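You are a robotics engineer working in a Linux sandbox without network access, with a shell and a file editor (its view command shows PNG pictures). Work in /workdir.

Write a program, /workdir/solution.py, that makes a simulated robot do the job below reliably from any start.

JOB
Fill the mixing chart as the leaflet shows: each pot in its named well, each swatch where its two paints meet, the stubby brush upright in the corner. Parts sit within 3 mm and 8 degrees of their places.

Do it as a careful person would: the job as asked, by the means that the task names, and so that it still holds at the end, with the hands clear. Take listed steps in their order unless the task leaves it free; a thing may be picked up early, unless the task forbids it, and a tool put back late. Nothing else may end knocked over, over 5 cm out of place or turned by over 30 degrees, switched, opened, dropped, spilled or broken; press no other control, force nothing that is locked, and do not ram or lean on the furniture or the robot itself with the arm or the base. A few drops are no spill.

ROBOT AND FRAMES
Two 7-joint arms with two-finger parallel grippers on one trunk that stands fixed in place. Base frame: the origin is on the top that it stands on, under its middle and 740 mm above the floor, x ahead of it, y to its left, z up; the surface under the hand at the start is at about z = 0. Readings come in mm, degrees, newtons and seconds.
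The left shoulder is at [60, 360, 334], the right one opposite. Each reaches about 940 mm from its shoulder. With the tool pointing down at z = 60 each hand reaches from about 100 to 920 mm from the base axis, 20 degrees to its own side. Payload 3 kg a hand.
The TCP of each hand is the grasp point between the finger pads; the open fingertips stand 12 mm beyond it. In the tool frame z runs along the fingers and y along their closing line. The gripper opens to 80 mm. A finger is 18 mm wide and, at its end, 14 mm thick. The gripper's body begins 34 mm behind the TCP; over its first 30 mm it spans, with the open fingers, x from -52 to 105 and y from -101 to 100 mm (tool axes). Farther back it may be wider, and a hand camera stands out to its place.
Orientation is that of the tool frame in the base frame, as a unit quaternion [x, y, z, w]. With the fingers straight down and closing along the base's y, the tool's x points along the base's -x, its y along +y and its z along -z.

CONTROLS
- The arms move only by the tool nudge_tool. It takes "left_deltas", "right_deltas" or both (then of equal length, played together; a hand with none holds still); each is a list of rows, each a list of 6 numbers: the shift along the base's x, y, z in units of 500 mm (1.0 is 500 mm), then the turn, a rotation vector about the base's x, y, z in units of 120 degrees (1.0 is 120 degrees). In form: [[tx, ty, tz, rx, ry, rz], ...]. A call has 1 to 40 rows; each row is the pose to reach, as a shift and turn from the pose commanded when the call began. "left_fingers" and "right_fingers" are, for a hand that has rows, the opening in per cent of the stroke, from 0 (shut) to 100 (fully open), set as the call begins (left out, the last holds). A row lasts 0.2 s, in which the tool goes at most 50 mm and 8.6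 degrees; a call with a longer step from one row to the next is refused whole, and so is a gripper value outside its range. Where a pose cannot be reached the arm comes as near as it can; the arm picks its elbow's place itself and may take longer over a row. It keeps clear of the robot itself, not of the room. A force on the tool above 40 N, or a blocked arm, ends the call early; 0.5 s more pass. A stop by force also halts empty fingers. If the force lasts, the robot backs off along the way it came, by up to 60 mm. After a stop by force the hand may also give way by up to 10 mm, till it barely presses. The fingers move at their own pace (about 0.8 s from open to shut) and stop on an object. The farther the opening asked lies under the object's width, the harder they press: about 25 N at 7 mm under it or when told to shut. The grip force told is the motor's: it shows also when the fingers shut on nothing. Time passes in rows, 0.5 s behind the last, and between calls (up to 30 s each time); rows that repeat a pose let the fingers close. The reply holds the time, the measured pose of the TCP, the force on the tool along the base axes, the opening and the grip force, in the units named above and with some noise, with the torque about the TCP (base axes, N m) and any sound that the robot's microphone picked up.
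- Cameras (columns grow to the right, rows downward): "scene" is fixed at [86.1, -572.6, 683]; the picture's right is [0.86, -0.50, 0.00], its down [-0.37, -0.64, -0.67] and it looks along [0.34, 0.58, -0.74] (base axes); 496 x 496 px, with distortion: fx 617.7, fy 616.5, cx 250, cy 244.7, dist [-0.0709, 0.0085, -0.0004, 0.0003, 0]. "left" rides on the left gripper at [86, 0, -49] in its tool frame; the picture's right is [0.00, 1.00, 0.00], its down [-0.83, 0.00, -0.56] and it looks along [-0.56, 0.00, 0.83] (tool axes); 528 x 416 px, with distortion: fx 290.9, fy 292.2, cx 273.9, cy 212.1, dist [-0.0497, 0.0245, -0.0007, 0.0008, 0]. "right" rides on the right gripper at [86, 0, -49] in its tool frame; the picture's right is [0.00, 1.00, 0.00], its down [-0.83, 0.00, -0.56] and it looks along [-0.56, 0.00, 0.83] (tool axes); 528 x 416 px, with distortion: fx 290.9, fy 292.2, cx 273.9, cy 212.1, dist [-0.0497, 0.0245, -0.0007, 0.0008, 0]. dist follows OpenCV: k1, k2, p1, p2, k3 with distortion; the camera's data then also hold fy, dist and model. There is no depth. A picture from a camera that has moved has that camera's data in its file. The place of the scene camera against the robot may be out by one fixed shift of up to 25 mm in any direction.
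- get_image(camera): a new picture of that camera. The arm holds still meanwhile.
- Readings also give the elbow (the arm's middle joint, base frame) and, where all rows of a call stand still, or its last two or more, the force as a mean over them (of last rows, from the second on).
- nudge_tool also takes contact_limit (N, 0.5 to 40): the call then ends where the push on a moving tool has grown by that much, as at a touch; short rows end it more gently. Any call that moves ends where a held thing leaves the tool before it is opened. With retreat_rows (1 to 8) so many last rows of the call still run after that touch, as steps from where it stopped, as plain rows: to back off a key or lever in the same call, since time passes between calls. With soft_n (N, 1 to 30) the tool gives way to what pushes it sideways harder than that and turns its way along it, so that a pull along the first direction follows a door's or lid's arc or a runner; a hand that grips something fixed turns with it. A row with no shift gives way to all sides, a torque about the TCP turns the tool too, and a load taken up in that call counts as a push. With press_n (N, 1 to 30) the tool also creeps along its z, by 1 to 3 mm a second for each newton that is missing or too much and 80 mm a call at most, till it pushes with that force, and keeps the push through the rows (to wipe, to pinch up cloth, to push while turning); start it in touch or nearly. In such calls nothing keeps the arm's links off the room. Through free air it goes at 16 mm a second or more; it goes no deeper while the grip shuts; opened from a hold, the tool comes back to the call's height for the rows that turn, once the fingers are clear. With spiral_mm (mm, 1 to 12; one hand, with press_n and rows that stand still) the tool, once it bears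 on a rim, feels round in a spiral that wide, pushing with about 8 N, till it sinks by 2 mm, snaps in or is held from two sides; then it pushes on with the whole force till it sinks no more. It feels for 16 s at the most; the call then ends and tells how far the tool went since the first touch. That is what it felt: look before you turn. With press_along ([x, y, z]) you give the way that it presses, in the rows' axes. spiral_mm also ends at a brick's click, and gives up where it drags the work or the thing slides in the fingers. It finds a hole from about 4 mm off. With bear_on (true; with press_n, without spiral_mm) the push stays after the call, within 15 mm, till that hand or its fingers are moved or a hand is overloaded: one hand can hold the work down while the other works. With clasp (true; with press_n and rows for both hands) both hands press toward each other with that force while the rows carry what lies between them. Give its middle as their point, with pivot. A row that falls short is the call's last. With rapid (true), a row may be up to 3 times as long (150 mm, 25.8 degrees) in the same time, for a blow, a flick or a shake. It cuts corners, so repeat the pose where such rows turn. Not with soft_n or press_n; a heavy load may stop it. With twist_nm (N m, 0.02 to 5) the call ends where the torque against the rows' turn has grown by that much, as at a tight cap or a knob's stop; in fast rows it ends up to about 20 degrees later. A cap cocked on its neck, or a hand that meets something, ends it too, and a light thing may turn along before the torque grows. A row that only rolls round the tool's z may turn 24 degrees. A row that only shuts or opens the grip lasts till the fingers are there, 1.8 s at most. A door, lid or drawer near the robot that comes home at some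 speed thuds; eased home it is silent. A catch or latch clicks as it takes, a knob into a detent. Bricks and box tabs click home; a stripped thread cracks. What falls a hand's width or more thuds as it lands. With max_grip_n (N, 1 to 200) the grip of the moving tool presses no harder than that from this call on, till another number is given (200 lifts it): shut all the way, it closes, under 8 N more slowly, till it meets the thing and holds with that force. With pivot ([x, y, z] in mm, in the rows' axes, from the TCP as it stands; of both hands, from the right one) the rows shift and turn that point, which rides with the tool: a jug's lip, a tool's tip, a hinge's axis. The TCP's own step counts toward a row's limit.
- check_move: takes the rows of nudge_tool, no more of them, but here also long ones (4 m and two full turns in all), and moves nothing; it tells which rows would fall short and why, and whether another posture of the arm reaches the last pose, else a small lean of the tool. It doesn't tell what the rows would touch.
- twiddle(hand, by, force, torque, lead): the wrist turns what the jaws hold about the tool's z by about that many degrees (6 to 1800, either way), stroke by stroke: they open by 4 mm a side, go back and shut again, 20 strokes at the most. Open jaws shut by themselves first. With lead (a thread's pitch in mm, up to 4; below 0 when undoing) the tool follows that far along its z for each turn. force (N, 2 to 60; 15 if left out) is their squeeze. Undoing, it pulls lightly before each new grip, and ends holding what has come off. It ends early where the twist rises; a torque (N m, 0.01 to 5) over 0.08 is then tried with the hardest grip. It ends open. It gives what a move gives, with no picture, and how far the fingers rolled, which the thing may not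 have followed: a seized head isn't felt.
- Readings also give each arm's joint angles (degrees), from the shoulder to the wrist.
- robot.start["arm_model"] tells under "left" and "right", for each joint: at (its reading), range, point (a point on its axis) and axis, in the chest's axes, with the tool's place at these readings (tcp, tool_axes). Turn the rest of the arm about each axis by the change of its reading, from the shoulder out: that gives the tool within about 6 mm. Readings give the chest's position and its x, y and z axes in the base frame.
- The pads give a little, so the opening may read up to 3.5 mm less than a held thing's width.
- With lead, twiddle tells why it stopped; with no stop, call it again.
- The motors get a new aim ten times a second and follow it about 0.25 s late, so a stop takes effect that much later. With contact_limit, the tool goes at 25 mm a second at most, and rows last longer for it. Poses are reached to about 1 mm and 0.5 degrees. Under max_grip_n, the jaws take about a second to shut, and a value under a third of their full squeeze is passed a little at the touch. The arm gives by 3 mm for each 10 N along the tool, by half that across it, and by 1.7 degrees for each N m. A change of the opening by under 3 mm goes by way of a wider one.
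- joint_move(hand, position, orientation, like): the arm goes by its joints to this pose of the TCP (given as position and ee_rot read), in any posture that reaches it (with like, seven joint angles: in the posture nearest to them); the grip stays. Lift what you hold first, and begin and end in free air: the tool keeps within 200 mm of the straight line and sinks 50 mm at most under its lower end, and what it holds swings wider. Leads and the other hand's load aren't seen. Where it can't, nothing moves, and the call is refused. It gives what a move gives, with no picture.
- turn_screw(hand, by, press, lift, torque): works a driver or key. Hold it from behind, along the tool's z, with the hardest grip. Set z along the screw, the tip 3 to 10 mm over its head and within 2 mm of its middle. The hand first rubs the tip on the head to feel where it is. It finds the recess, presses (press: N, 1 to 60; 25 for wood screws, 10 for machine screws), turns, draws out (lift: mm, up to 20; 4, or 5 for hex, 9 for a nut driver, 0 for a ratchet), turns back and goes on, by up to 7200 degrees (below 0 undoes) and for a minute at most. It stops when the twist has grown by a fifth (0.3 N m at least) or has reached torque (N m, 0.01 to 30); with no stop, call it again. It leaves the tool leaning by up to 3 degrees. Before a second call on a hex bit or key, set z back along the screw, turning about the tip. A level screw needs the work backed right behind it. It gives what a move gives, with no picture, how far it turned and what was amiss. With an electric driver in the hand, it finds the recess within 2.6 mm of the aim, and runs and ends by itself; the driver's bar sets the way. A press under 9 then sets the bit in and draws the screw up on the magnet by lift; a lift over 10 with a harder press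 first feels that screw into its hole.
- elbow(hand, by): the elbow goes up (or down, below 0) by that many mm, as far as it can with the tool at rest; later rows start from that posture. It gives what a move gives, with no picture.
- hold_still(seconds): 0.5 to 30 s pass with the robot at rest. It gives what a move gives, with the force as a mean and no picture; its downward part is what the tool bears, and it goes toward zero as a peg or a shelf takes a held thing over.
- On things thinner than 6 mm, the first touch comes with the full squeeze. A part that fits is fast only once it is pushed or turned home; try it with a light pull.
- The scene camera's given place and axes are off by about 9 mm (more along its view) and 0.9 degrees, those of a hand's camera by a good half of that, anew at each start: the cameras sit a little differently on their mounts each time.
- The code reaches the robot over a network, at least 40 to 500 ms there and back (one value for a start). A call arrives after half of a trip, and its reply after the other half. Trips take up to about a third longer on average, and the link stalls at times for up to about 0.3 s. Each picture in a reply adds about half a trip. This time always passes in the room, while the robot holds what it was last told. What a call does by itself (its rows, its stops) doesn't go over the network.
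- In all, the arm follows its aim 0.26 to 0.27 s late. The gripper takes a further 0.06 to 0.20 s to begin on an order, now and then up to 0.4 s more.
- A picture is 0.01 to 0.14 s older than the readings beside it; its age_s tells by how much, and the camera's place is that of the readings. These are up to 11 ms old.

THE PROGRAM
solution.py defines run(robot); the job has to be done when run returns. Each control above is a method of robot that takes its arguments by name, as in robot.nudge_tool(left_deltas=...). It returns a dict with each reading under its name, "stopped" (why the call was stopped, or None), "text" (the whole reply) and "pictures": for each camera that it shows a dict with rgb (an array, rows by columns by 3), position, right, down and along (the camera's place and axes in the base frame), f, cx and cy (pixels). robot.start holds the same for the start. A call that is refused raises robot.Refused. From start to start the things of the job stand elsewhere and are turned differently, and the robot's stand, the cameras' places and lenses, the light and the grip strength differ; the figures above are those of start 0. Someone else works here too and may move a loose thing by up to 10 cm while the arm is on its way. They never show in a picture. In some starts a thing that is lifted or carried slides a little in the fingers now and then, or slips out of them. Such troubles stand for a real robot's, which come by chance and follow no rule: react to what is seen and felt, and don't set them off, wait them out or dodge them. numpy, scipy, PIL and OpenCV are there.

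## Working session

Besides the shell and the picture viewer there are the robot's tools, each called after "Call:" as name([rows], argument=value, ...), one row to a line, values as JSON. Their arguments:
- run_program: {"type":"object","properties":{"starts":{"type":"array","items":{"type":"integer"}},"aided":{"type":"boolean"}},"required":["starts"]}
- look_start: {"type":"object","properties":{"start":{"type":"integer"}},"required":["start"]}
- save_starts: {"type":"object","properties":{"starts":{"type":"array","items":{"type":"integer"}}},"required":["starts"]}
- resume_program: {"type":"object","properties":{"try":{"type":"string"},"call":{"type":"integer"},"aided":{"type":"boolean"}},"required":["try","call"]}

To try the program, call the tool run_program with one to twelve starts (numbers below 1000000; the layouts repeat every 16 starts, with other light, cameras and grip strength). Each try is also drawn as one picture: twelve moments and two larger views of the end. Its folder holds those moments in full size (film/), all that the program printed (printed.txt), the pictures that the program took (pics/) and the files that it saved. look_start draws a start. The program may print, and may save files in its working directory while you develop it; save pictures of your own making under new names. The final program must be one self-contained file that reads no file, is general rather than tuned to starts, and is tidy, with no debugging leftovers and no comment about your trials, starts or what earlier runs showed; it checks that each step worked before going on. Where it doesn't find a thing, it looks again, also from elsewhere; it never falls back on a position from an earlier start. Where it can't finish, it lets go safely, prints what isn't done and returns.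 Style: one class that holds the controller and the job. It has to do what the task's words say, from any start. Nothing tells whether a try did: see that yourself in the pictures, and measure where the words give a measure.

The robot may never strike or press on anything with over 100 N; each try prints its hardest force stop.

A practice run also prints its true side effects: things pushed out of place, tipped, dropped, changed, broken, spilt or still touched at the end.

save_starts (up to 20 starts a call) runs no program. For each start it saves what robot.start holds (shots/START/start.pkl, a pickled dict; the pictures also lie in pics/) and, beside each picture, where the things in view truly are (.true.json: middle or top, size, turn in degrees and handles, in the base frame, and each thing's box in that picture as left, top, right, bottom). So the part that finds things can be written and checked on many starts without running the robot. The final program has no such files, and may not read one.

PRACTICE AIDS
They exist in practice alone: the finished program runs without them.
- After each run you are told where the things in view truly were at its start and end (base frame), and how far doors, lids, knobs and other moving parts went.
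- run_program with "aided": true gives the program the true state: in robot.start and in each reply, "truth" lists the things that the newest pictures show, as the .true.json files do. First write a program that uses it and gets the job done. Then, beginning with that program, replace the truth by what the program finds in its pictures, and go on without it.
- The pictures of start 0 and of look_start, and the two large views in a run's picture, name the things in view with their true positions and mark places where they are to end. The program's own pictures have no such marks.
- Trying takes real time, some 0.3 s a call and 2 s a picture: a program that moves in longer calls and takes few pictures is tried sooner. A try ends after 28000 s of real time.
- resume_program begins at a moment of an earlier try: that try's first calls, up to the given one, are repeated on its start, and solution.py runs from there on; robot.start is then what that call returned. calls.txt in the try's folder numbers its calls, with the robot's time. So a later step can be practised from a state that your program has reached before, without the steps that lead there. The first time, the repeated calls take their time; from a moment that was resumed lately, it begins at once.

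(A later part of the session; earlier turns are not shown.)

```bash
cd /workdir; head -c 29000 src/f_job.py
```

```text
    # ---- Getting to know the table ----

    def find_board(self):
        """Looks from high up, from one place after another, until the board shows."""
        for x, y in product((330, 450), (50, -250, 350)):
            for view in self.look_at((x, y, 0), 450, slant=10, hand="right"):
                seen = self.spot_board(view, pose((x, y, BOARD[2]), -90), 160, 30)
                if seen is not None:
                    self.move_board(seen)
                    return view, seen
        raise RuntimeError("the board is not in sight")

    def find_room(self):
        """Measures the leaflet, the walls and the table's open edge."""
        middle, views = self.board[:3, 3] * (1, 1, 0), []
        for yaw in (0, -25, 25):
            views += self.look_at(middle + (230, 0, 60), 480, yaw, 38, "right")
            self.leaflet = self.spot_leaflet(views)
            if self.leaflet is not None:
                break
        else:
            raise RuntimeError("the leaflet is not in sight")
        aside = self.look_at((450, middle[1] - 450, 0), 500, -20, 20, "right")
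        back = self.spot_line(views + aside, pose(grid(np.arange(self.leaflet[0, 3] + 100, 1100, 3), middle[1], 0), 90))
        edge = self.spot_line(aside, pose(grid(380, np.arange(middle[1] - 250, -1100, -3), 0)))
        views += aside + self.look_at((400, middle[1] + 450, 0), 500, 60, 30, "left")
        side = self.spot_line(views[-1:], pose(grid(380, np.arange(middle[1] + 250, 1200, 3), 0)))
        self.walls = [self.walls[0] if back is None else back[0], self.walls[1] if side is None else side[1]]
        self.table_edge = self.table_edge if edge is None else edge[1] + 15
        return views

    def get_ready(self):
        """Raises the hands, finds board and room, calibrates both cameras on the board and surveys the table."""
        lifts = {hand: np.outer(np.linspace(0.1, 1, 10), [0, 0, (420 - self.tool(hand)[2, 3]) / 500, 0, 0, 0])
                 for hand in HANDS}
        self.call("nudge_tool", **{hand + "_deltas": rows.tolist() for hand, rows in lifts.items()})
        self.park("left")
        sightings = [self.find_board()]
        views = self.find_room()
        for hand, side in HANDS.items():
            for yaw, slant, distance in ((0, 0, 300), (70, 25, 230), (-70, 25, 230), (0, 35, 220), (0, -15, 210)):
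                for view in self.look_at(self.board[:3, 3], distance, yaw * side, slant, hand):
                    seen = self.spot_board(view, self.board, 32, 2)
                    sightings += [] if seen is None else [(view, seen)]
        if min(sum(view.hand == hand for view, _ in sightings) for hand in HANDS) < 3:
            raise RuntimeError("the board shows in too few views")
        self.calibrate(sightings)
        for view in views:
            view.frame = view.mount @ self.fix[view.hand]
        self.leaflet = self.fit("leaflet", self.leaflet, views[:1], [], (9, 9, 0.5, 0.5, 0.5, 3))[0]
        views += [view for view, _ in sightings]
        for yaw, slant in ((0, 5), (40, 20)):
            if len(self.frames) < len(PARTS):
                self.survey(views, yaw, slant)

    def survey(self, views, yaw, slant):
        """Adds views of the whole table to the given ones, and finds the parts that are not known in them."""
        for y, x in product(np.linspace(self.table_edge + 180, self.walls[1] - 200, 4), (self.walls[0] - 240, 200)):
            views += self.look_at((x, y, 0), 340, yaw, slant * np.sign(x - 300))
        tiles = self.table_points(36)
        tiles = tiles[~self.over_board(tiles, -10)]
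        self.scan(views, sorted(tiles, key=lambda tile: -self.clutter(tile, views)), 0.1)

    def seek(self, name, near, turn=0):
        """Finds a part again: from three sides around where it last was, then farther out, then all over."""
        views = []
        for distance, reach in ((230, 110), (340, 220)):
            for yaw, slant in ((0, 5), (65, 28), (-65, 28)):
                views += self.look_at((*near[:2], 0), distance, yaw + turn, slant)
            self.check_board(views[-3:])
            self.review(views[-3:])
            self.scan(views, self.tiles(near, reach), 0.45)
            self.scan(views, self.tiles(near, min(reach, 150)), 0.25, tumbled=True)
            if name in self.frames:
                return
        self.survey(views, 30 + turn, 15)

    def check_board(self, views):
        """Follows the board as it is nudged about; gives its frame in the first view that shows enough of it."""
        parts = [self.body_of(*item) for item in self.frames.items()]
        for view in views:
            if self.support("board", self.board[None], [view], parts)[1] > 40:
                seen = self.spot_board(view, self.board, 10, 2, parts, (9, 9, 0.5, 0.2, 0.2, 4))
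                if seen is None:
                    self.lost["board"] = self.board[:3, 3]
                    raise RuntimeError("the board is not where it was")
                self.move_board(seen)
                return

    # ---- Choosing grasps and places ----

    def grasps(self, name, tilts, skews, shifts):
        """Ways to take a part. The fingers may lean, sit off its middle, or come skew so that closing turns it."""
        kind, frame = PARTS[name][0], self.frames[name]
        size, axes, bottom = SIZE[kind], frame[:3, :3], self.lowest(kind, frame)
        if kind == "swatch":
            lines = [(axes[:, i] * side, size[i]) for i, side in product(range(3), (-1, 1)) if abs(axes[2, i]) < 0.72]
        elif abs(frame[2, 2]) > 0.95:
            lines = [(line, size[0]) for line in (frame @ pose(yaw=np.arange(0, 360, 15)))[:, :3, 0]]
            skews = shifts = (0,)
        else:
            lines = [(unit(np.cross(axes[:, 2], UP)) * side, size[0]) for side in (-1, 1)]
        point = frame[:3, 3] + axes[:, 2] * (GRIP_HEIGHT[kind] - size[2] / 2) * (frame[2, 2] > 0.8 or kind == "brush")
        floor = max(bottom, BOARD[2] - 1 if self.over_board(point, 5) else 0)
        point[2] = max(point[2], floor + 14.5, 2 * frame[2, 3] - bottom - 27)
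        options = []
        for (line, width), tilt, skew, shift in product(lines, tilts, skews, shifts):
            fingers = unit(line * line[2] - UP)
            square = pose(point)
            square[:3, :3] = np.c_[np.cross(line, fingers), line, fingers]
            length = abs(square[:3, 0] @ axes) @ size
            if abs(shift) <= length / 2 - 11 + 1e-3 and abs(skew) <= length * 0.75:
                square = square @ pose((shift, 0, 0))
                load = Record(name=name, width=width, grip=inv(square @ pose(pitch=tilt)) @ frame)
                options.append(Record(tool=square @ pose(yaw=skew, pitch=tilt), load=load,
                                      opening=width + 16 + 10 * bool(skew),
                                      cost=0.5 * abs(tilt) + 2 * abs(skew) + 2 * abs(shift) + 40 * abs(line[2])))
        return options

    def free_spots(self, name):
        """Open places on the table, near a part, where it could be taken up again in any way."""
        points, solids = self.table_points(30), self.solids(name)[1:]
        merit = 3 * np.minimum(self.distance(points + UP * 10, solids), 65)
        merit += np.minimum(self.distance(points + UP * 70, solids), 150)
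        merit += np.minimum(points[:, 1] - self.table_edge, 100) + np.minimum(points[:, 0], 220)
        merit -= 0.1 * norm(points - self.frames[name][:3, 3], axis=1)
        for model in self.models.values():
            merit += 0.5 * np.minimum(norm(points - model["point"][0], axis=1), 280)
        return points[np.argsort(-merit)[:3]]

    def choose(self, hand, load, frames, cost, start):
        """The cheapest of the frames at which the hand can leave its load, or None."""
        tools, solids = frames @ inv(load.grip), self.solids(load.name)
        costs, postures = self.postures(hand, tools, self.hand_spheres(load.width + 8), solids, HOVER)
        costs += cost + 0.08 * abs(postures - start).sum(1)
        best = costs.argmin()
        goal = Record(frame=frames[best], joints=postures[best], cost=costs[best], final=not cost)
        return goal if goal.cost < np.inf else None

    def layover(self, hand, load, start):
        """Where to set a part down for a new grasp, turned toward upright about the fingers' closing line."""
        kind, frame = PARTS[load.name][0], self.frames[load.name]
        tool = frame @ inv(load.grip)
        up = np.eye(3)[abs(frame[2, :3]).argmax()] if kind == "swatch" or abs(frame[2, 2]) > 0.7 else (1, 1, 0)
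        level = Rotation.align_vectors([UP], [frame[:3, :3] @ (frame[2, :3] * up)])[0].as_rotvec(degrees=True)
        frame, line = moved(frame, np.r_[-frame[:3, 3], level]), Rotation.from_rotvec(level, True).apply(tool[:3, 1])
        options, spots = [], self.free_spots(load.name)
        for turn, whole in ((0, 0), (90, 90), (-90, -90), (68, 90), (-68, -90)):
            if not turn or (frame[2, 2] < 0.7 and (turn == whole or kind != "brush")):
                rest, turned = (moved(frame, np.r_[0, 0, 0, line * angle]) for angle in (whole, turn))
                options.append((150 * (1 - rest[2, 2]) + abs(whole - turn), raised(turned, -self.lowest(kind, turned))))
        for cost, turned in sorted(options, key=lambda option: option[0]):
            frames = np.concatenate([pose(spot, np.arange(0, 360, 30)) @ turned for spot in spots])
            choice = self.choose(hand, load, frames, 150 + cost, start)
            if choice:
                return choice
        return None

    def destination(self, hand, load, start, aside, limit=np.inf):
        """The part's place on the chart if it can go there as it is held, else a place on the table, else None."""
        yaws = np.arange(0, 360, 15 if PARTS[load.name][0] in RINGS else 180)
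        goal = None if aside else self.choose(hand, load, self.slot(load.name, yaws), 0, start)
        return goal or (self.layover(hand, load, start) if limit > 150 else None)

    def plan(self, name, aside=False):
        """The best hand and grasp for a part, judged by both the taking and the leaving, or None."""
        solids, best, limit = self.solids(), None, np.inf
        for tilts, skews, shifts, enough in (((0,), (0,), (0,), 90), ((-15, 15, 28), (0,), (0,), 90),
                                             ((-28, 40, 48, 54), (0,), (0,), 300),
                                             ((0, -20, 20, 40, 48), (0, -8, 8, -16, 16, -28, 28), (0, -9, 9), 0)):
            grasps = self.grasps(name, tilts, skews, shifts)
            for hand, opening in product(HANDS, sorted({grasp.opening for grasp in grasps})):
                group = [grasp for grasp in grasps if grasp.opening == opening]
                tools, spheres = np.array([grasp.tool for grasp in group]), self.hand_spheres(opening)
                costs, postures = self.postures(hand, tools, spheres, solids, HOVER)
                costs += [grasp.cost for grasp in group] + 0.03 * abs(postures - self.joints(hand)).sum(1)
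                costs += 5 * np.clip(6 - self.hand_room(tools, spheres, self.solids(name)[1:]), 0, 6)
                costs += 8 * (hand != self.active) + 0.06 * max(0, -HANDS[hand] * tools[0, 1, 3])
                for i in np.argsort(costs)[:3]:
                    load, left = group[i].load, limit - costs[i] if costs[i] < limit else 0
                    goal = left and self.destination(hand, load, postures[i], aside, left)
                    if goal and goal.cost < left:
                        best = Record(hand=hand, joints=postures[i], aside=aside, final=goal.final, **vars(group[i]))
                        limit = costs[i] + goal.cost
            if limit < enough + 150 * aside:
                break
        return best

    def make_way(self, name, spot):
        """A plan that sets aside the nearest other part around a spot, if possible one not yet placed, or None."""
        gaps = {other: norm(frame[:2, 3] - spot[:2]) + 45 * self.seated(other)
                for other, frame in self.frames.items() if other != name}
        plans = (self.plan(other, aside=True) for other in sorted(gaps, key=gaps.get) if gaps[other] < 125)
        return next(filter(None, plans), None)

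    # ---- Handling ----

    def pick(self, plan):
        """Looks at the part from just above, grasps it and lifts it."""
        hand, name = plan.hand, plan.load.name
        before, above = self.frames[name], raised(plan.tool, HOVER)
        self.travel(hand, above, plan.joints)
        self.set_fingers(plan.opening)
        self.review([self.look()], [name])
        if self.lost:
            raise RuntimeError(f"not where it was: {', '.join(self.lost)}")
        tool = self.frames[name] @ inv(before) @ plan.tool
        if self.hand_room(tool, self.hand_spheres(plan.opening), self.solids()) < -1.5:
            raise RuntimeError(f"the hand has no room at the {name}")
        self.way_out = raised(tool, HOVER)
        stopped = self.slide(self.way_out) or self.slide(tool, contact_limit=5)
        if not stopped and norm(between(self.tool(hand), tool)) < 3.5:
            self.set_fingers(0)
            if abs(self.state[hand + "_width"] + 0.7 - plan.load.width) < 3:
                offset = (inv(self.tool(hand)) @ tool)[:3, 3] * (1, 0, 1)
                self.load = Record(name=name, width=plan.load.width, grip=pose(offset) @ plan.load.grip)
                self.rise()
                return
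            self.set_fingers(plan.opening)
        self.shunned.append((hand, above))
        self.lose(name)
        raise RuntimeError(f"the fingers got no hold of the {name}")

    def rise(self):
        """Brings the hand back up the way it came down."""
        if self.way_out is not None:
            self.slide(raised(self.aim, self.way_out[2, 3] - self.aim[2, 3]))
            self.way_out = None

    def gauge(self, view):
        """Measures how the part sits between the fingers; tells whether it has slid there and whether it shows."""
        name, tool = self.load.name, self.tool(view.hand)
        kind, axes = PARTS[name][0], level_axes(tool)
        guess, _ = self.search(kind, self.frames[name][None], [view], [], grid(span(2, 1), span(1.5, 0.75), 0) @ axes.T)
        kept, support = self.fit(kind, guess, [view], [], (2, 1.5, 0.3, 0.5, 1, 1), axes)
        frame, best = kept, support + 0.06
        for angle in span(36, 6):
            frames = [moved(kept, np.r_[axes @ (x, 0, z), axes[:, 1] * angle])
                      for x, z in grid(span(8, 4), np.arange(-16, 7, 2))]
            start, _ = self.search(kind, np.array(frames), [view], [], grid(span(2, 1), span(0.7, 0.7), 0) @ axes.T)
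            found, merit = self.fit(kind, start, [view], [], (2, 1.5, 2, 0.5, 4, 1), axes)
            change = norm(between(kept, found) * np.repeat([1, 0.7], 3))
            if change > 1.5 and merit - 0.004 * change > best:
                frame, best = found, merit - 0.004 * change
        if best < 0.5:
            return False, False
        self.frames[name], self.load.grip = frame, inv(tool) @ frame
        return frame is not kept, True

    def insert(self, slot):
        """Lowers the held part into its place, feeling for it where it meets the rim; tells whether it went in."""
        name, tool = self.load.name, slot @ inv(self.load.grip)
        axes, offsets = level_axes(tool), grid(span(4, 0.25), span(4, 0.25), 0)
        bias = self.biases.setdefault((self.active, PARTS[name][0]), np.zeros(3))
        belief = np.exp(-norm((offsets - bias) / (2, 1.1, 1), axis=1) ** 2)
        for _ in range(7):
            aim = pose(axes @ offsets[belief.argmax()]) @ tool
            if self.slide(raised(aim, DEPTH + 3.5), contact_limit=6):
                return False
            self.slide(raised(aim, -2.5), 2.5, contact_limit=3.5)
            *landed, height = (self.frames[name] - slot)[:3, 3] @ axes
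            if height < 3:
                bias[:2] += 0.4 * (landed - bias[:2])
                return True
            belief *= 1 - 0.9 * np.exp(-(norm(offsets[:, :2] - landed, axis=1) / 0.9) ** 2)
        self.nudge(np.zeros((2, 6)), press_n=3, spiral_mm=4, press_along=[0, 0, -1])
        self.aim = self.tool(self.active)
        return self.frames[name][2, 3] - slot[2, 3] < 3

    def set_down(self, frame):
        """Lowers the held part until it touches, and tells that it may be let go."""
        tool = frame @ inv(self.load.grip)
        if not self.slide(raised(tool, 6), contact_limit=4):
            self.slide(raised(tool, -3), 2.5, contact_limit=3)
        return True

    def release(self):
        width, self.load = self.state[self.active + "_width"], None
        self.set_fingers(width + 8.5)
        self.rise()

    def deliver(self, aside):
        """Takes the held part to its place or to a free spot on the table, lets go there and checks the result."""
        hand, name = self.active, self.load.name
        for _ in range(5):
            goal = self.destination(hand, self.load, self.joints(hand), aside)
            if not goal:
                break
            self.travel(hand, raised(goal.frame @ inv(self.load.grip), HOVER), goal.joints)
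            view, board = self.look(), self.board
            if self.gauge(view):
                continue
            if goal.final:
                self.check_board([view])
            frame = self.board @ inv(board) @ goal.frame
            self.way_out = self.aim
            if self.insert(frame) if goal.final else self.set_down(frame):
                self.release()
                view = self.look()
                if goal.final:
                    self.frames[name] = frame
                    self.check_board([view])
                self.review([view], [name])
                return
            self.rise()
        raise RuntimeError(f"the {name} could not be left where it should")

    def let_go(self):
        """Lowers the held part straight down until it rests, and opens the fingers there."""
        name, self.way_out = self.load.name, self.aim
        self.slide(raised(self.aim, -3 - self.lowest(PARTS[name][0], self.frames[name])), contact_limit=3)
        self.release()
        self.lose(name)

    # ---- The job ----

    def recover(self):
        """Gets back to a safe state: the hand up and empty, and everything found that was lost."""
        self.rise()
        if self.load:
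            try:
                self.deliver(aside=True)
            except RuntimeError:
                if self.load:
                    self.let_go()
        if self.lost.pop("board", None) is not None:
            self.find_board()
        for _ in range(3):
            if self.lost:
                name = next(iter(self.lost))
                self.seek(name, self.lost[name])
                self.lost.pop(name, None)

    def place(self, name):
        """Brings one part to its place, over as many grasps as it takes."""
        last, staged = self.board[:3, 3], False
        for attempt in range(14):
            try:
                last = self.lost.get(name, last)
                self.recover()
                if self.seated(name):
                    return
                if name not in self.frames:
                    self.seek(name, last, 30 * (attempt % 3 - 1))
                    if name not in self.frames:
                        return
                    continue
                plan, frame = self.plan(name), self.frames[name]
                if not plan or (staged and not plan.final and frame[2, 2] > 0.9):
                    plan = self.make_way(name, (self.slot(name) if plan else frame)[:3, 3]) or plan
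                if not plan:
                    return
                self.pick(plan)
                self.deliver(plan.aside)
                staged = not plan.final and frame[2, 2] > 0.9
            except (RuntimeError, self.robot.Refused) as trouble:
                self.report(trouble)

    def inspect(self):
        """Looks over the whole chart from two sides and checks each part that is taken to be in its place."""
        views = self.look_at(self.board[:3, 3], 280, 0, 5) + self.look_at(self.board[:3, 3], 280, 60, 25)
        self.check_board(views)
        self.review(views, [name for name in PARTS if self.seated(name)])

    @staticmethod
    def report(trouble):
        print(f"Trouble: {trouble}.")

    def finish(self):
        """Lets go, clears the hands away and tells what is not done."""
        for step in (self.rise, lambda: self.load and self.let_go(), lambda: self.active and self.park(self.active)):
            try:
                step()
            except (RuntimeError, self.robot.Refused) as trouble:
                self.report(trouble)
        missing = [name for name in PARTS if not self.seated(name)]
        print(f"Not in place: {', '.join(missing)}." if missing else "The chart is complete.")

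    def run(self):
        try:
            self.get_ready()
            for _ in range(3):
                for name in PARTS:
                    self.place(name)
                self.inspect()
                if all(map(self.seated, PARTS)):
                    break
        except (RuntimeError, self.robot.Refused) as trouble:
            self.report(trouble)
        finally:
            self.finish()
```

```bash
cd /workdir; cat src/z_debug.py src/z_final.py; cat dev/vt.py; cat dev/t_scan.py; cat /tmp/p1.py; cat /tmp/a1.py; ls runs | tail -30
```

```text
import pickle, time, traceback, copy
np.set_printoptions(precision=2, suppress=True, linewidth=200)
def _d(T):
    return '%s y%.0f t%.0f' % (T[:3, 3].round(1), np.degrees(np.arctan2(-T[0, 1], T[1, 1])), np.degrees(np.arctan2(T[2, 0], -T[2, 2])))
class Debug(MixingChart):
    def __init__(self, robot):
        self.f = open('log.txt', 'w'); self.n = 0; self.t0 = time.time(); self.shots = []; self.events = []; self.pecks = 0; self.sup = None
        super().__init__(robot)
    def log(self, *a):
        print('%4d %6.1f %5.0f' % (self.n, self.state['t'], time.time() - self.t0), *a, file=self.f, flush=True)
    def report(self, t):
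        self.log('TROUBLE', t); self.events.append('%d:%s' % (self.n, str(t).replace('the ', '').replace(' swatch', '')[:34]))
    def call(self, control, **a):
        self.n += 1; h = self.active or 'left'; held = self.load and self.load.name
        try: r = super().call(control, **a)
        except self.robot.Refused as e:
            extra = ''
            if control == 'joint_move':
                q = np.array([a['like']]); T = self.forward(h, q)[0]
                extra = (_d(T[0]), q.round(), 'arm', self.arm_room(h, q).round(), 'hand', self.hand_room(T, self.hand_spheres(self.state[h + '_width']), self.fixtures()[3:] + self.other_arm(h)).round())
            self.log('REFUSED', control, h, extra or a, e); raise
        except RuntimeError:
            self.log('SLIP', control, held, _d(self.tool(h)), self.state['stopped']); raise
        if control == 'joint_move':
            q = self.joints(h)[None]
            self.log('  jm', h, _d(self.tool(h)), 'err', norm(self.tool(h)[:3, 3] - a['position']).round(1), 'dq', abs(self.joints(h) - a['like']).max().round(0), self.joints(h).round(), 'w', self.state[h + '_width'], 'arm', self.arm_room(h, q).round(), r or '')
        if r and 'as much as was asked' not in r: self.log('STOP', control, r, self.state[h + '_contact_force'], _d(self.tool(h)))
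        if any(w in self.state['text'] for w in ('sound', 'thud', 'click', 'heard')): self.log('SOUND', [l for l in self.state['text'].split('\n') if any(w in l for w in ('sound', 'thud', 'click', 'heard'))])
        return r
    def slide(self, goal, *a, **k):
        hand = self.active; q = self.joints(hand); r = super().slide(goal, *a, **k)
        self.log('  sl', goal[:3, 3].round(1), 'err', between(goal, self.tool(hand)), k.get('contact_limit', ''), 'F', self.state[hand + '_contact_force'], 'dq', abs(self.joints(hand) - q).max().round(0), 'w', self.state[hand + '_width'], (r or '')[:18])
        if k.get('contact_limit') == 3.5:
            self.pecks += 1; self.log('  peck', ((self.frames[self.load.name] - self._slot)[:3, 3] @ level_axes(goal)), np.array(self.state[hand + '_contact_force']) @ level_axes(goal))
        return r
    def insert(self, slot):
        self._slot = slot; p = self.pecks; r = super().insert(slot); T = self.tool(self.active)
        self.log('INSERT', self.load.name, self.active, r, self.pecks - p, (self.frames[self.load.name] - slot)[:3, 3] @ level_axes(T), _d(T)); return r
    def set_fingers(self, width):
        super().set_fingers(width); hand = self.active; self.log('  fingers', round(width, 1), self.state[hand + '_width'], self.state[hand + '_grip_force'], 'F', self.state[hand + '_contact_force'])
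    def develop(self, hand, picture):
        if hasattr(self, 'load'):
            self.n += 1
            self.shots.append(copy.deepcopy(dict(n=self.n, hand=hand, pic={k: v for k, v in picture.items() if k != 'rgb'}, state={k: v for k, v in self.state.items() if k not in ('pictures', 'truth')},
                 **{k: getattr(self, k) for k in ('fix', 'board', 'leaflet', 'walls', 'table_edge', 'frames', 'lost', 'load', 'active', 'shunned', 'biases', 'aim', 'way_out')})))
            self.log('  look', hand, len(self.shots) - 1)
        return super().develop(hand, picture)
    def calibrate(self, s):
        super().calibrate(s); self.log('CAL', len(s), self.board[:3, 3], bearing(self.board[:3, 0]).round(2), [between(pose(), f) for f in self.fix.values()], np.round(self.walls), round(self.table_edge), self.leaflet[:3, 3])
    def scan(self, *a, **k):
        old = set(self.frames)
        if len(old) == len(PARTS): return
        super().scan(*a, **k)
        self.log('SCAN', a[2:], k, {n: (self.frames[n][:3, 3].round().tolist(), self.frames[n][2, 2].round(2).item()) for n in self.frames if n not in old}, 'missing', [n for n in PARTS if n not in self.frames])
    def plan(self, name, *a, **k):
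        p = super().plan(name, *a, **k)
        self.log('PLAN', name, self.frames[name][:3, 3].round(), self.frames[name][2, :3], p and (p.hand, _d(p.tool), int(p.opening), 'final' if p.final else 'layover', p.aside)); return p
    def colour_costs(self, *a):
        self.cc = super().colour_costs(*a); return self.cc
    def refine(self, *a):
        r = super().refine(*a); self.ref = r; return r
    def track(self, name, views, least):
        old = self.frames[name]; seated = self.seated(name); super().track(name, views, least)
        other = min([v for k, v in self.cc.items() if k != name], default=np.array([9.]))
        self.log('TRACK' if least > .3 else '  track', name, 'seated' if seated else 'loose', 'ok' if name in self.frames else 'LOST', between(old, self.ref[0]), 'sup %.2f col %.2f %.2f' % (self.ref[1], self.cc[name].item(), other.item()))
    def fit(self, kind, start, *a, **k):
        r = super().fit(kind, start, *a, **k); self.sup = round(r[1], 2); self.fits = getattr(self, 'fits', [])[-3:] + [r]
        return r
    def check_board(self, views):
        old = self.board
        try: super().check_board(views)
        finally: self.log('BOARD', between(old, self.board)[[0, 1, 5]], self.sup, 'dz %.2f' % (self.fits[-1][0][2, 3] - BOARD[2]))
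    def gauge(self, view):
        old = self.frames[self.load.name]; A = np.kron(np.eye(2), level_axes(self.tool(view.hand))); r = None
        try: r = super().gauge(view); return r
        finally: self.log('GAUGE', self.load.name, 'SLID' if r else r, *['%s %.2f' % ((between(old, f) @ A).round(1), s) for f, s in self.fits[-3:]])
    def seek(self, name, *a):
        self.log('SEEK', name); self.events.append('seek ' + name.replace(' swatch', '')); return super().seek(name, *a)
def run(robot):
    J = Debug(robot)
    try: J.run()
    except Exception: J.log(traceback.format_exc()); print('CRASH', traceback.format_exc()[-300:])
    pickle.dump(J.shots, open('shots.pkl', 'wb'))
    print('calls', J.n, 'real', round(time.time() - J.t0), 'pecks', J.pecks, J.events[:14])
def run(robot):
    MixingChart(robot).run()
import sys,glob,pickle,time; sys.path.insert(0,'/workdir/dev')
exec(''.join(open(f).read() for f in sorted(glob.glob('/workdir/src/[a-y]_*.py'))))
np.set_printoptions(precision=2,suppress=True,linewidth=170)
def mk(J,h,r,im):
    J.state.update(r); return J.develop(h,im['pictures'][h])
def yaw_of(T): return np.degrees(np.arctan2(T[1,0],T[0,0]))
def overlay(J,view,items,scale=2,crop=None,solids=[]):
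    I=(np.clip(view.light/np.percentile(view.light,99),0,1)**(1/2.2)*255).astype(np.uint8)[:,:,::-1]
    I=cv2.resize(I,None,fx=scale,fy=scale,interpolation=cv2.INTER_CUBIC)
    for kind,T in items:
        _,px,n,sh=J.trace(view,kind,T[None],solids)
        for p in px[0][sh[0]]: cv2.circle(I,tuple(np.round(((p+.5)*scale-.5)*16).astype(int)),16,(0,255,255),-1,cv2.LINE_AA,4)
    if crop:
        c=(J.project(view,items[0][1][:3,3])*scale).astype(int); I=cv2.getRectSubPix(I,(crop,crop),tuple(map(float,c)))
    return I[::-1,::-1].copy()
def sheet(ims,cols,out='/workdir/pics/m.png'):
    ims=list(ims)
    while len(ims)%cols: ims.append(0*ims[0])
    cv2.imwrite(out,np.vstack([np.hstack(ims[i:i+cols]) for i in range(0,len(ims),cols)]))
def shots_of(run):
    """(shot metadata, picture) pairs of a debug run"""
    import os,json
    S=pickle.load(open(f'/workdir/runs/{run}/shots.pkl','rb'))
    files=sorted(glob.glob(f'/workdir/runs/{run}/pics/*_left.png')+glob.glob(f'/workdir/runs/{run}/pics/*_right.png'),key=lambda f:int(os.path.basename(f).split('_')[0]))
    files=[f for f in files if not os.path.basename(f).startswith('000')]
    if len(files)!=len(S): print('MISMATCH',len(files),len(S))
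    for s,f in zip(S,files):
        s['file']=f; s['pic']=dict(s['pic'],rgb=cv2.imread(f)[:,:,::-1].copy())
    return S
def revive(s,start=0):
    R=Record(start=pickle.load(open(f'/workdir/shots/{start}/start.pkl','rb')))
    J=MixingChart(R); J.state.update(s['state'])
    for k in ('fix','board','leaflet','walls','table_edge','frames','lost','load','active','shunned','biases','aim','way_out'):
        if k in s: setattr(J,k,s[k])
    return J,J.develop(s['hand'],s['pic'])
exec(open('/workdir/dev/vt.py').read())
from data import survey
cal=pickle.load(open('/workdir/dev/cal.pkl','rb')); room=pickle.load(open('/workdir/dev/room.pkl','rb'))
cv2.setNumThreads(1)
for s in map(int,sys.argv[1:]):
    st,log,T=survey(s); J=MixingChart(Record(start=st)); J.board,J.fix=cal[s]; V=[mk(J,*e) for e in log]
    J.leaflet,J.walls,J.table_edge=room[s]; VV=[V[i] for i in (0,1,2,3,4,5,6,10,11,12,13)]
    t=time.time(); tiles=J.table_points(36); tiles=tiles[~J.over_board(tiles,-10)]
    J.scan(VV,sorted(tiles,key=lambda t:-J.clutter(t,VV)),.1); F=J.frames
    print(s,'%.1f s'%(time.time()-t),'missing',[n for n in PARTS if n not in F],flush=True)
    for n,f in F.items():
        tr=T.get(n.replace(' pot',' sample pot')); e=norm(f[:3,3]-tr['centre']) if tr else -1
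        ey=(yaw_of(f)-tr['yaw']+90)%180-90 if tr and 'swatch' in n else 0
        if e>3.5 or abs(ey)>4 or f[2,2]<.9995: print('    ',n,f[:3,3],f[:3,2],'err %.1f %.0f'%(e,ey))
exec(open('/workdir/dev/vt.py').read())
from data import survey
cv2.setNumThreads(1)
def desc(T):
    tilt=np.degrees(np.arctan2(T[2,0],-T[2,2])); return 'yaw %4.0f tilt %3.0f'%(np.degrees(np.arctan2(-T[0,1],T[1,1])),tilt)
for s in map(int,sys.argv[1:]):
    st,log,T=survey(s); J=MixingChart(Record(start=st))
    J.board,J.fix,(J.leaflet,J.walls,J.table_edge),J.frames=pickle.load(open(f'/workdir/dev/world{s}.pkl','rb'))
    def put(h,q):
        F=J.forward(h,q[None])[0][0]; J.state[h+'_joint angles']=q; J.state[h+'_position']=F[:3,3]; J.state[h+'_ee_rot']=Rotation.from_matrix(F[:3,:3]).as_quat(); J.state[h+'_width']=30
    for h in HANDS: put(h,J.home(h)[1])
    t0=time.time(); vias=0
    for n in PARTS:
        for k in range(3):
            t=time.time(); p=J.plan(n,[])
            if not p: print(s,n,J.frames[n][:3,3],'NO PLAN'); del J.frames[n]; break
            h=p.hand
            if J.active not in (None,h): put(J.active,J.home(J.active)[1])
            J.active=h
            try:
                r1=J.route(h,raised(p.tool,HOVER),p.joints,set()); put(h,p.joints); J.load=p.load
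                g=J.destination(h,p.load,p.joints); direct=J.over_board(g.frame[:3,3])
                r2=J.route(h,raised(g.frame@inv(p.load.grip),HOVER),g.joints,set())
            except RuntimeError as e: print(s,n,e); r1=r2=[]
            put(h,g.joints); J.load=None; vias+=len(r1)+len(r2)-2
            if p.cost>88: print(s,n.ljust(17),J.frames[n][:3,3].round(),h,desc(p.tool),'w',p.opening,p.joints.round(),'cost %.0f'%p.cost,'slot' if direct else g.frame[:3,3].round(),desc(g.frame@inv(p.load.grip)),len(r1),len(r2),'%.1fs'%(time.time()-t))
            J.frames[n]=g.frame
            if direct: break
    print(s,'total %.0f s'%(time.time()-t0),'vias',vias)
exec(open('/workdir/dev/vt.py').read())
import re,collections
out=pickle.load(open('runs/014_start9/cm.pkl','rb'))
tab=collections.OrderedDict()
for hand,c,dy,tilt,G,t,st in out:
    m=re.search(r'fall short: row ([\d, ]+)',t)
    rows=[int(x) for x in m.group(1).replace(',',' ').split()] if m else []
    ch='Y' if not rows else ('h' if rows==[2] else 'g' if rows==[3] else 'm' if rows==[1] else 'H' if 3 not in rows else '.' if 'no clear posture' in t else 'p')
    tab.setdefault((hand,c),collections.OrderedDict()).setdefault(dy,[]).append(ch)
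for k,v in tab.items(): print(k,'  '.join('%d:%s'%(d,''.join(v[d])) for d in sorted(v)))
print([t for h,c,dy,ti,G,t,s in out if h=='right' and c==(184,323) and ti==0][:6])
print()
st0=pickle.load(open('/workdir/shots/9/start.pkl','rb'))
J=MixingChart(Record(start=st0)); J.leaflet=pose((2000,0,0))
fx=J.fixtures()[6:12]; lf=[b for b in fx if b.frame[1,3]>0]
for b in lf: b.pad=0
res=[]
for hand,c,dy,tilt,G,t,st in out:
    m=re.search(r'fall short: row ([\d, ]+)',t)
    rows=[int(x) for x in m.group(1).replace(',',' ').split()] if m else []
    why=re.search(r'\(row \d: ([^;]*); short by ([\d.]+) mm and ([\d.]+)',t)
    if rows and rows[0]==1: continue
    for row,T in ((2,raised(G,50)),(3,G)):
        if rows and row>rows[0]: break
        bad=bool(rows) and rows[0]==row
        if bad and 'joint' in why.group(1): continue
        sp=J.hand_spheres(80); P=apply(T,sp[0])
        g=[(J.distance(P,[b])-sp[1]).min().round() for b in lf]
        q,ok=J.inverse(hand,T[None],J.seeds(hand,T[None])); m_,r_=J.arm_spheres(hand,q)
        a=(J.distance(m_[0],lf)-r_)[2:].min().round()
        res.append((min(g),bad,hand,c,dy,tilt,row,g,a,why.groups() if bad else '',q[0].round()))
res.sort(key=lambda r:r[0])
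ok=[r for r in res if not r[1]]; bad=[r for r in res if r[1]]
for r in ok[:12]: print('ok ',r[2:7],np.array(r[7]),r[8],r[10])
for h in HANDS:
  for r in [r for r in bad if r[2]==h][::-1][:16]: print('bad',r[2:7],np.array(r[7]),r[8],r[9][0][-12:],r[9][1:],r[10])
print('FIT')
S=[]
for hand,c,dy,tilt,G,t,st in out:
    m=re.search(r'fall short: row ([\d, ]+)',t)
    rows=[int(x) for x in m.group(1).replace(',',' ').split()] if m else []
    why=re.search(r'\(row \d: ([^;]*); short by ([\d.]+) mm and ([\d.]+)',t)
    if rows and rows[0]==1: continue
    mid = raised(G, 130); mid[:2, 3] += 90 * unit(np.subtract(c, (60, 360.)))
    prev=mid
    for row,T in ((2,raised(G,50)),(3,G)):
        if rows and row>rows[0]: break
        bad=bool(rows) and rows[0]==row
        if not bad: S.append((0,T,(hand,c,dy,tilt,row)))
        elif 'joint' not in why.group(1) and float(why.group(3))==0:
            s=float(why.group(2)); d=unit(prev[:3,3]-T[:3,3]); S.append((1,pose(d*s)@T,(hand,c,dy,tilt,row,why.group(1)[-8:],s)))
        prev=T
for b,T,i in S:
    if b and (i[4]==3 and i[2] in(0,15) or i[4]==2 and i[3] in (0,54,-20) and i[6]<20):
        e=apply(T,[(0,0,0),(0,80,-60),(0,-80,-60),(0,0,-150)]); print(i,T[2,3].round(),np.c_[norm(e[:,:2]-(60,360),axis=1),e[:,2]].round().astype(int).tolist())
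002_start1
003_start0
004_start0
005_start0
006_start0
007_start0
008_start1
008_start10
008_start11
008_start12
008_start2
008_start3
008_start4
008_start5
008_start6
008_start7
008_start8
008_start9
009_start13
009_start14
009_start15
010_start9
011_start0
011_start5
012_start2
013_start0
013_start2
013_start5
013_start9
014_start9
```

View /workdir/start0/pics/000_scene.png

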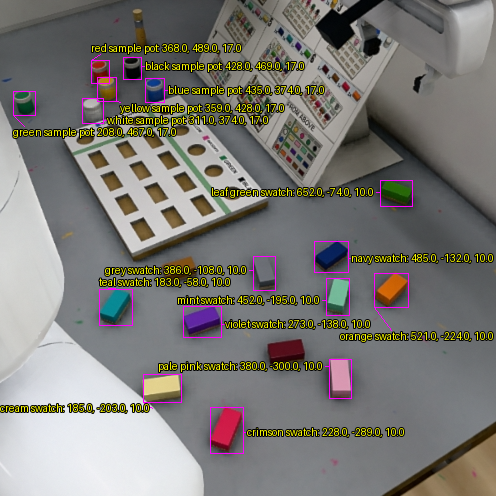

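```bash
cd /workdir; grep -h "SLIP" runs/013_start*/log.txt | cut -c1-220 | head -8; echo; grep -h -A3 "SLIP" runs/013_start0/log.txt | cut -c1-200 | head -12; echo; grep -h "fingers 0 " runs/013_start*/log.txt | awk '{print $6}' | sort -n | uniq -c | awk '{printf "%s:%s ",$2,$1}'; echo; grep -h INSERT runs/013_start*/log.txt | awk '{for(i=1;i<=NF;i++) if($i=="True"||$i=="False") print $i,$(i+1)}' | sort | uniq -c; tail -32 runs/013_start5/log.txt | cut -c1-170
```

```text
  87  155.2   144 SLIP nudge_tool yellow pot [360.3 425.8  76.7] y30 t28 None
 892 1666.3  1233 SLIP joint_move navy swatch [316.4  45.1  84.6] y90 t0 stopped (right hand): the held thing left the tool; the commanded pose is now the measured one
1061 2016.9  1626 SLIP nudge_tool maroon swatch [268.   47.4  58. ] y-90 t-0 stopped in row 2 (left hand): the force on the tool changed by as much as was asked; the commanded pose now lies on the row's line, as far alon
1449 2684.0  2139 SLIP joint_move brush [419.  293.6 116.3] y179 t0 stopped (left hand): the held thing left the tool; the commanded pose is now the measured one
1478 2770.4  2270 SLIP hold_still brush [419.5 295.3 117.4] y-75 t-0 None
2116 4167.3  3801 SLIP hold_still teal swatch [387.  505.2  75.8] y-30 t2 None
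2396 4724.1  4289 SLIP joint_move maroon swatch [ 357.  -308.5   69.4] y30 t28 stopped (right hand): the held thing left the tool; the commanded pose is now the measured one

  87  155.2   144 SLIP nudge_tool yellow pot [360.3 425.8  76.7] y30 t28 None
  87  155.2   144 TROUBLE the yellow pot slipped out of the fingers
  88  156.0   145 STOP nudge_tool stopped in row 1 (left hand): the held thing left the tool; the commanded pose is now the measured one [-0.4, -0.4, -1.2] [360.4 425.8  76.5] y30 t28
  88  156.0   145   sl [360.3 425.8  76. ] err [0.1  0.   0.5  0.02 0.03 0.14]  F [-0.4, -0.4, -1.2] dq 0.0 w 0.0 stopped in row 1 (
--
 892 1666.3  1233 SLIP joint_move navy swatch [316.4  45.1  84.6] y90 t0 stopped (right hand): the held thing left the tool; the commanded pose is now the measured one
 892 1666.3  1233 TROUBLE the navy swatch slipped out of the fingers
 892 1666.3  1233 SEEK navy swatch
 893 1668.8  1234   jm right [347.5  46.7 144.1] y-0 t29 err 0.6 dq 1.0 [ 46.  18.   2. 123.  24.  61.  33.] w 0.0 arm [47.] 
--
1061 2016.9  1626 SLIP nudge_tool maroon swatch [268.   47.4  58. ] y-90 t-0 stopped in row 2 (left hand): the force on the tool changed by as much as was asked; the commanded pose now lies on the row
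1061 2016.9  1626 TROUBLE the maroon swatch slipped out of the fingers

18.1:2 18.4:3 18.5:1 18.7:1 20.7:1 20.9:2 21.0:3 21.1:5 21.2:11 21.3:14 21.4:10 21.5:9 21.6:4 21.7:1 21.8:1 28.7:1 28.8:1 28.9:1 29.0:4 29.1:6 29.2:5 29.3:9 29.4:3 43.0:1 43.1:2 43.2:4 43.3:3 43.4:3 43.5:2 43.7:2 46.7:1 46.8:2 46.9:3 47.0:4 47.1:3 47.2:6 47.3:4 47.4:2 47.5:3 
      1 False 0
      8 False 7
     31 True 1
     11 True 2
     11 True 3
      6 True 4
     21 True 7
 684 1168.0   967 SCAN (0.25,) {'tumbled': True} {'brush': ([421.0, 243.0, 54.0], 1.0)} missing []
 685 1199.8   976   jm left [427.3 326.2 311.2] y-31 t3 err 0.2 dq 0.0 [  7. -29.  -0. 151.  -4.  61. -22.] w 80.1 arm [36.] 
 686 1201.4   977   jm left [339.6 369.9 470.3] y-0 t0 err 0.5 dq 0.0 [ -2. -51.  -0. 141.  -0.  90.  -2.] w 80.1 arm [31.] 
 687 1203.4   978   jm right [ 450.4 -146.5  398.8] y2 t13 err 0.8 dq 1.0 [ 21. -14.   3. 123.  11.  82.  19.] w 29.2 arm [51.] 
 688 1206.1   979   jm right [376.8 116.9 215.5] y0 t29 err 1.1 dq 2.0 [ 45.  22.   6. 105.  21.  74.  40.] w 29.2 arm [43.] 
 689 1208.7   980   fingers 80.0 79.9 0.0 F [-0.3, -0.2, 0.0]
 691 1209.9   981   look right 95
 692 1212.1   982   jm right [329.6  81.5 212.5] y60 t9 err 0.4 dq 3.0 [ 56.   8.   3. 125.  -1.  56.  -1.] w 79.9 arm [55.] 
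 694 1213.2   983   look right 96
 694 1213.2   983 BOARD [ 0.05 -0.   -0.03] 0.77 dz -0.10
 694 1213.2   983 TRACK blue pot seated ok [ 0.1   0.13 -0.   -0.    0.    0.  ] sup 0.54 col 1.01 4.18
 694 1213.2   983 TRACK black pot seated ok [ 0.27  0.92  0.   -0.    0.   -0.  ] sup 0.55 col 1.69 3.91
 694 1213.2   983 TRACK white pot seated ok [ 0.48 -0.28  0.   -0.    0.    0.  ] sup 0.59 col 0.52 4.10
 694 1213.2   983 TRACK green pot seated ok [ 0.39  0.67 -0.    0.    0.   -0.  ] sup 0.54 col 1.87 3.57
 694 1213.2   984 TRACK magenta pot seated ok [ 0.36  0.56 -0.   -0.    0.   -0.  ] sup 0.58 col 2.15 3.89
 694 1213.2   984 TRACK red pot seated ok [ 0.23 -0.49  0.   -0.    0.   -0.  ] sup 0.59 col 1.20 3.98
 694 1213.2   984 TRACK yellow pot seated ok [-0.65  0.09  0.   -0.    0.    0.  ] sup 0.54 col 1.08 4.31
 694 1213.2   984 TRACK grey swatch seated ok [ 0.52  0.57 -0.    0.    0.    0.67] sup 0.73 col 0.69 3.45
 694 1213.2   984 TRACK navy swatch seated ok [ 0.27 -0.28  0.    0.    0.   -0.15] sup 0.73 col 1.32 4.05
 694 1213.2   984 TRACK orange swatch seated ok [ 0.2  -0.13  0.   -0.   -0.   -0.2 ] sup 0.48 col 0.73 3.46
 694 1213.2   984 TRACK leaf green swatch seated ok [ 0.72 -0.04  0.   -0.    0.   -0.23] sup 0.65 col 1.27 4.55
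 694 1213.2   984 TRACK maroon swatch seated ok [-0.37 -0.59 -0.    0.    0.   -0.06] sup 0.56 col 1.16 3.39
 694 1213.2   984 TRACK crimson swatch seated ok [ 0.28 -0.03  0.   -0.   -0.    0.05] sup 0.64 col 1.34 4.02
 694 1213.2   984 TRACK pale pink swatch seated ok [-0.05  0.17 -0.   -0.    0.   -0.16] sup 0.74 col 0.79 3.20
 694 1213.2   984 TRACK cream swatch seated ok [-0.01  0.09 -0.   -0.    0.    0.45] sup 0.68 col 1.13 3.61
 694 1213.2   984 TRACK violet swatch seated ok [ 0.47  0.56  0.    0.    0.   -0.3 ] sup 0.70 col 1.61 3.83
 694 1213.2   984 TRACK brown swatch seated ok [-0.78 -0.77 -0.    0.   -0.    0.7 ] sup 0.52 col 0.76 3.66
 694 1213.2   984 TRACK teal swatch seated ok [ 0.48 -0.53  0.    0.    0.    0.2 ] sup 0.71 col 1.41 4.00
 694 1213.2   984 TRACK mint swatch seated ok [ 0.14 -0.08 -0.    0.    0.    0.72] sup 0.70 col 1.21 2.83
 694 1213.2   984 TRACK brush seated ok [ 0.19  1.13 -0.    0.    0.   -0.  ] sup 0.61 col 1.09 9.00
 695 1216.8   986   jm right [ 431.8 -162.1  378. ] y30 t5 err 0.7 dq 1.0 [ 26. -21.   2. 133.  -0.  73.  -2.] w 79.9 arm [44.] 
 696 1218.5   986   jm right [ 339.4 -369.7  469.7] y0 t-0 err 0.7 dq 0.0 [ -2. -51.  -0. 142.  -0.  89.  -2.] w 79.9 arm [31.] 
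```

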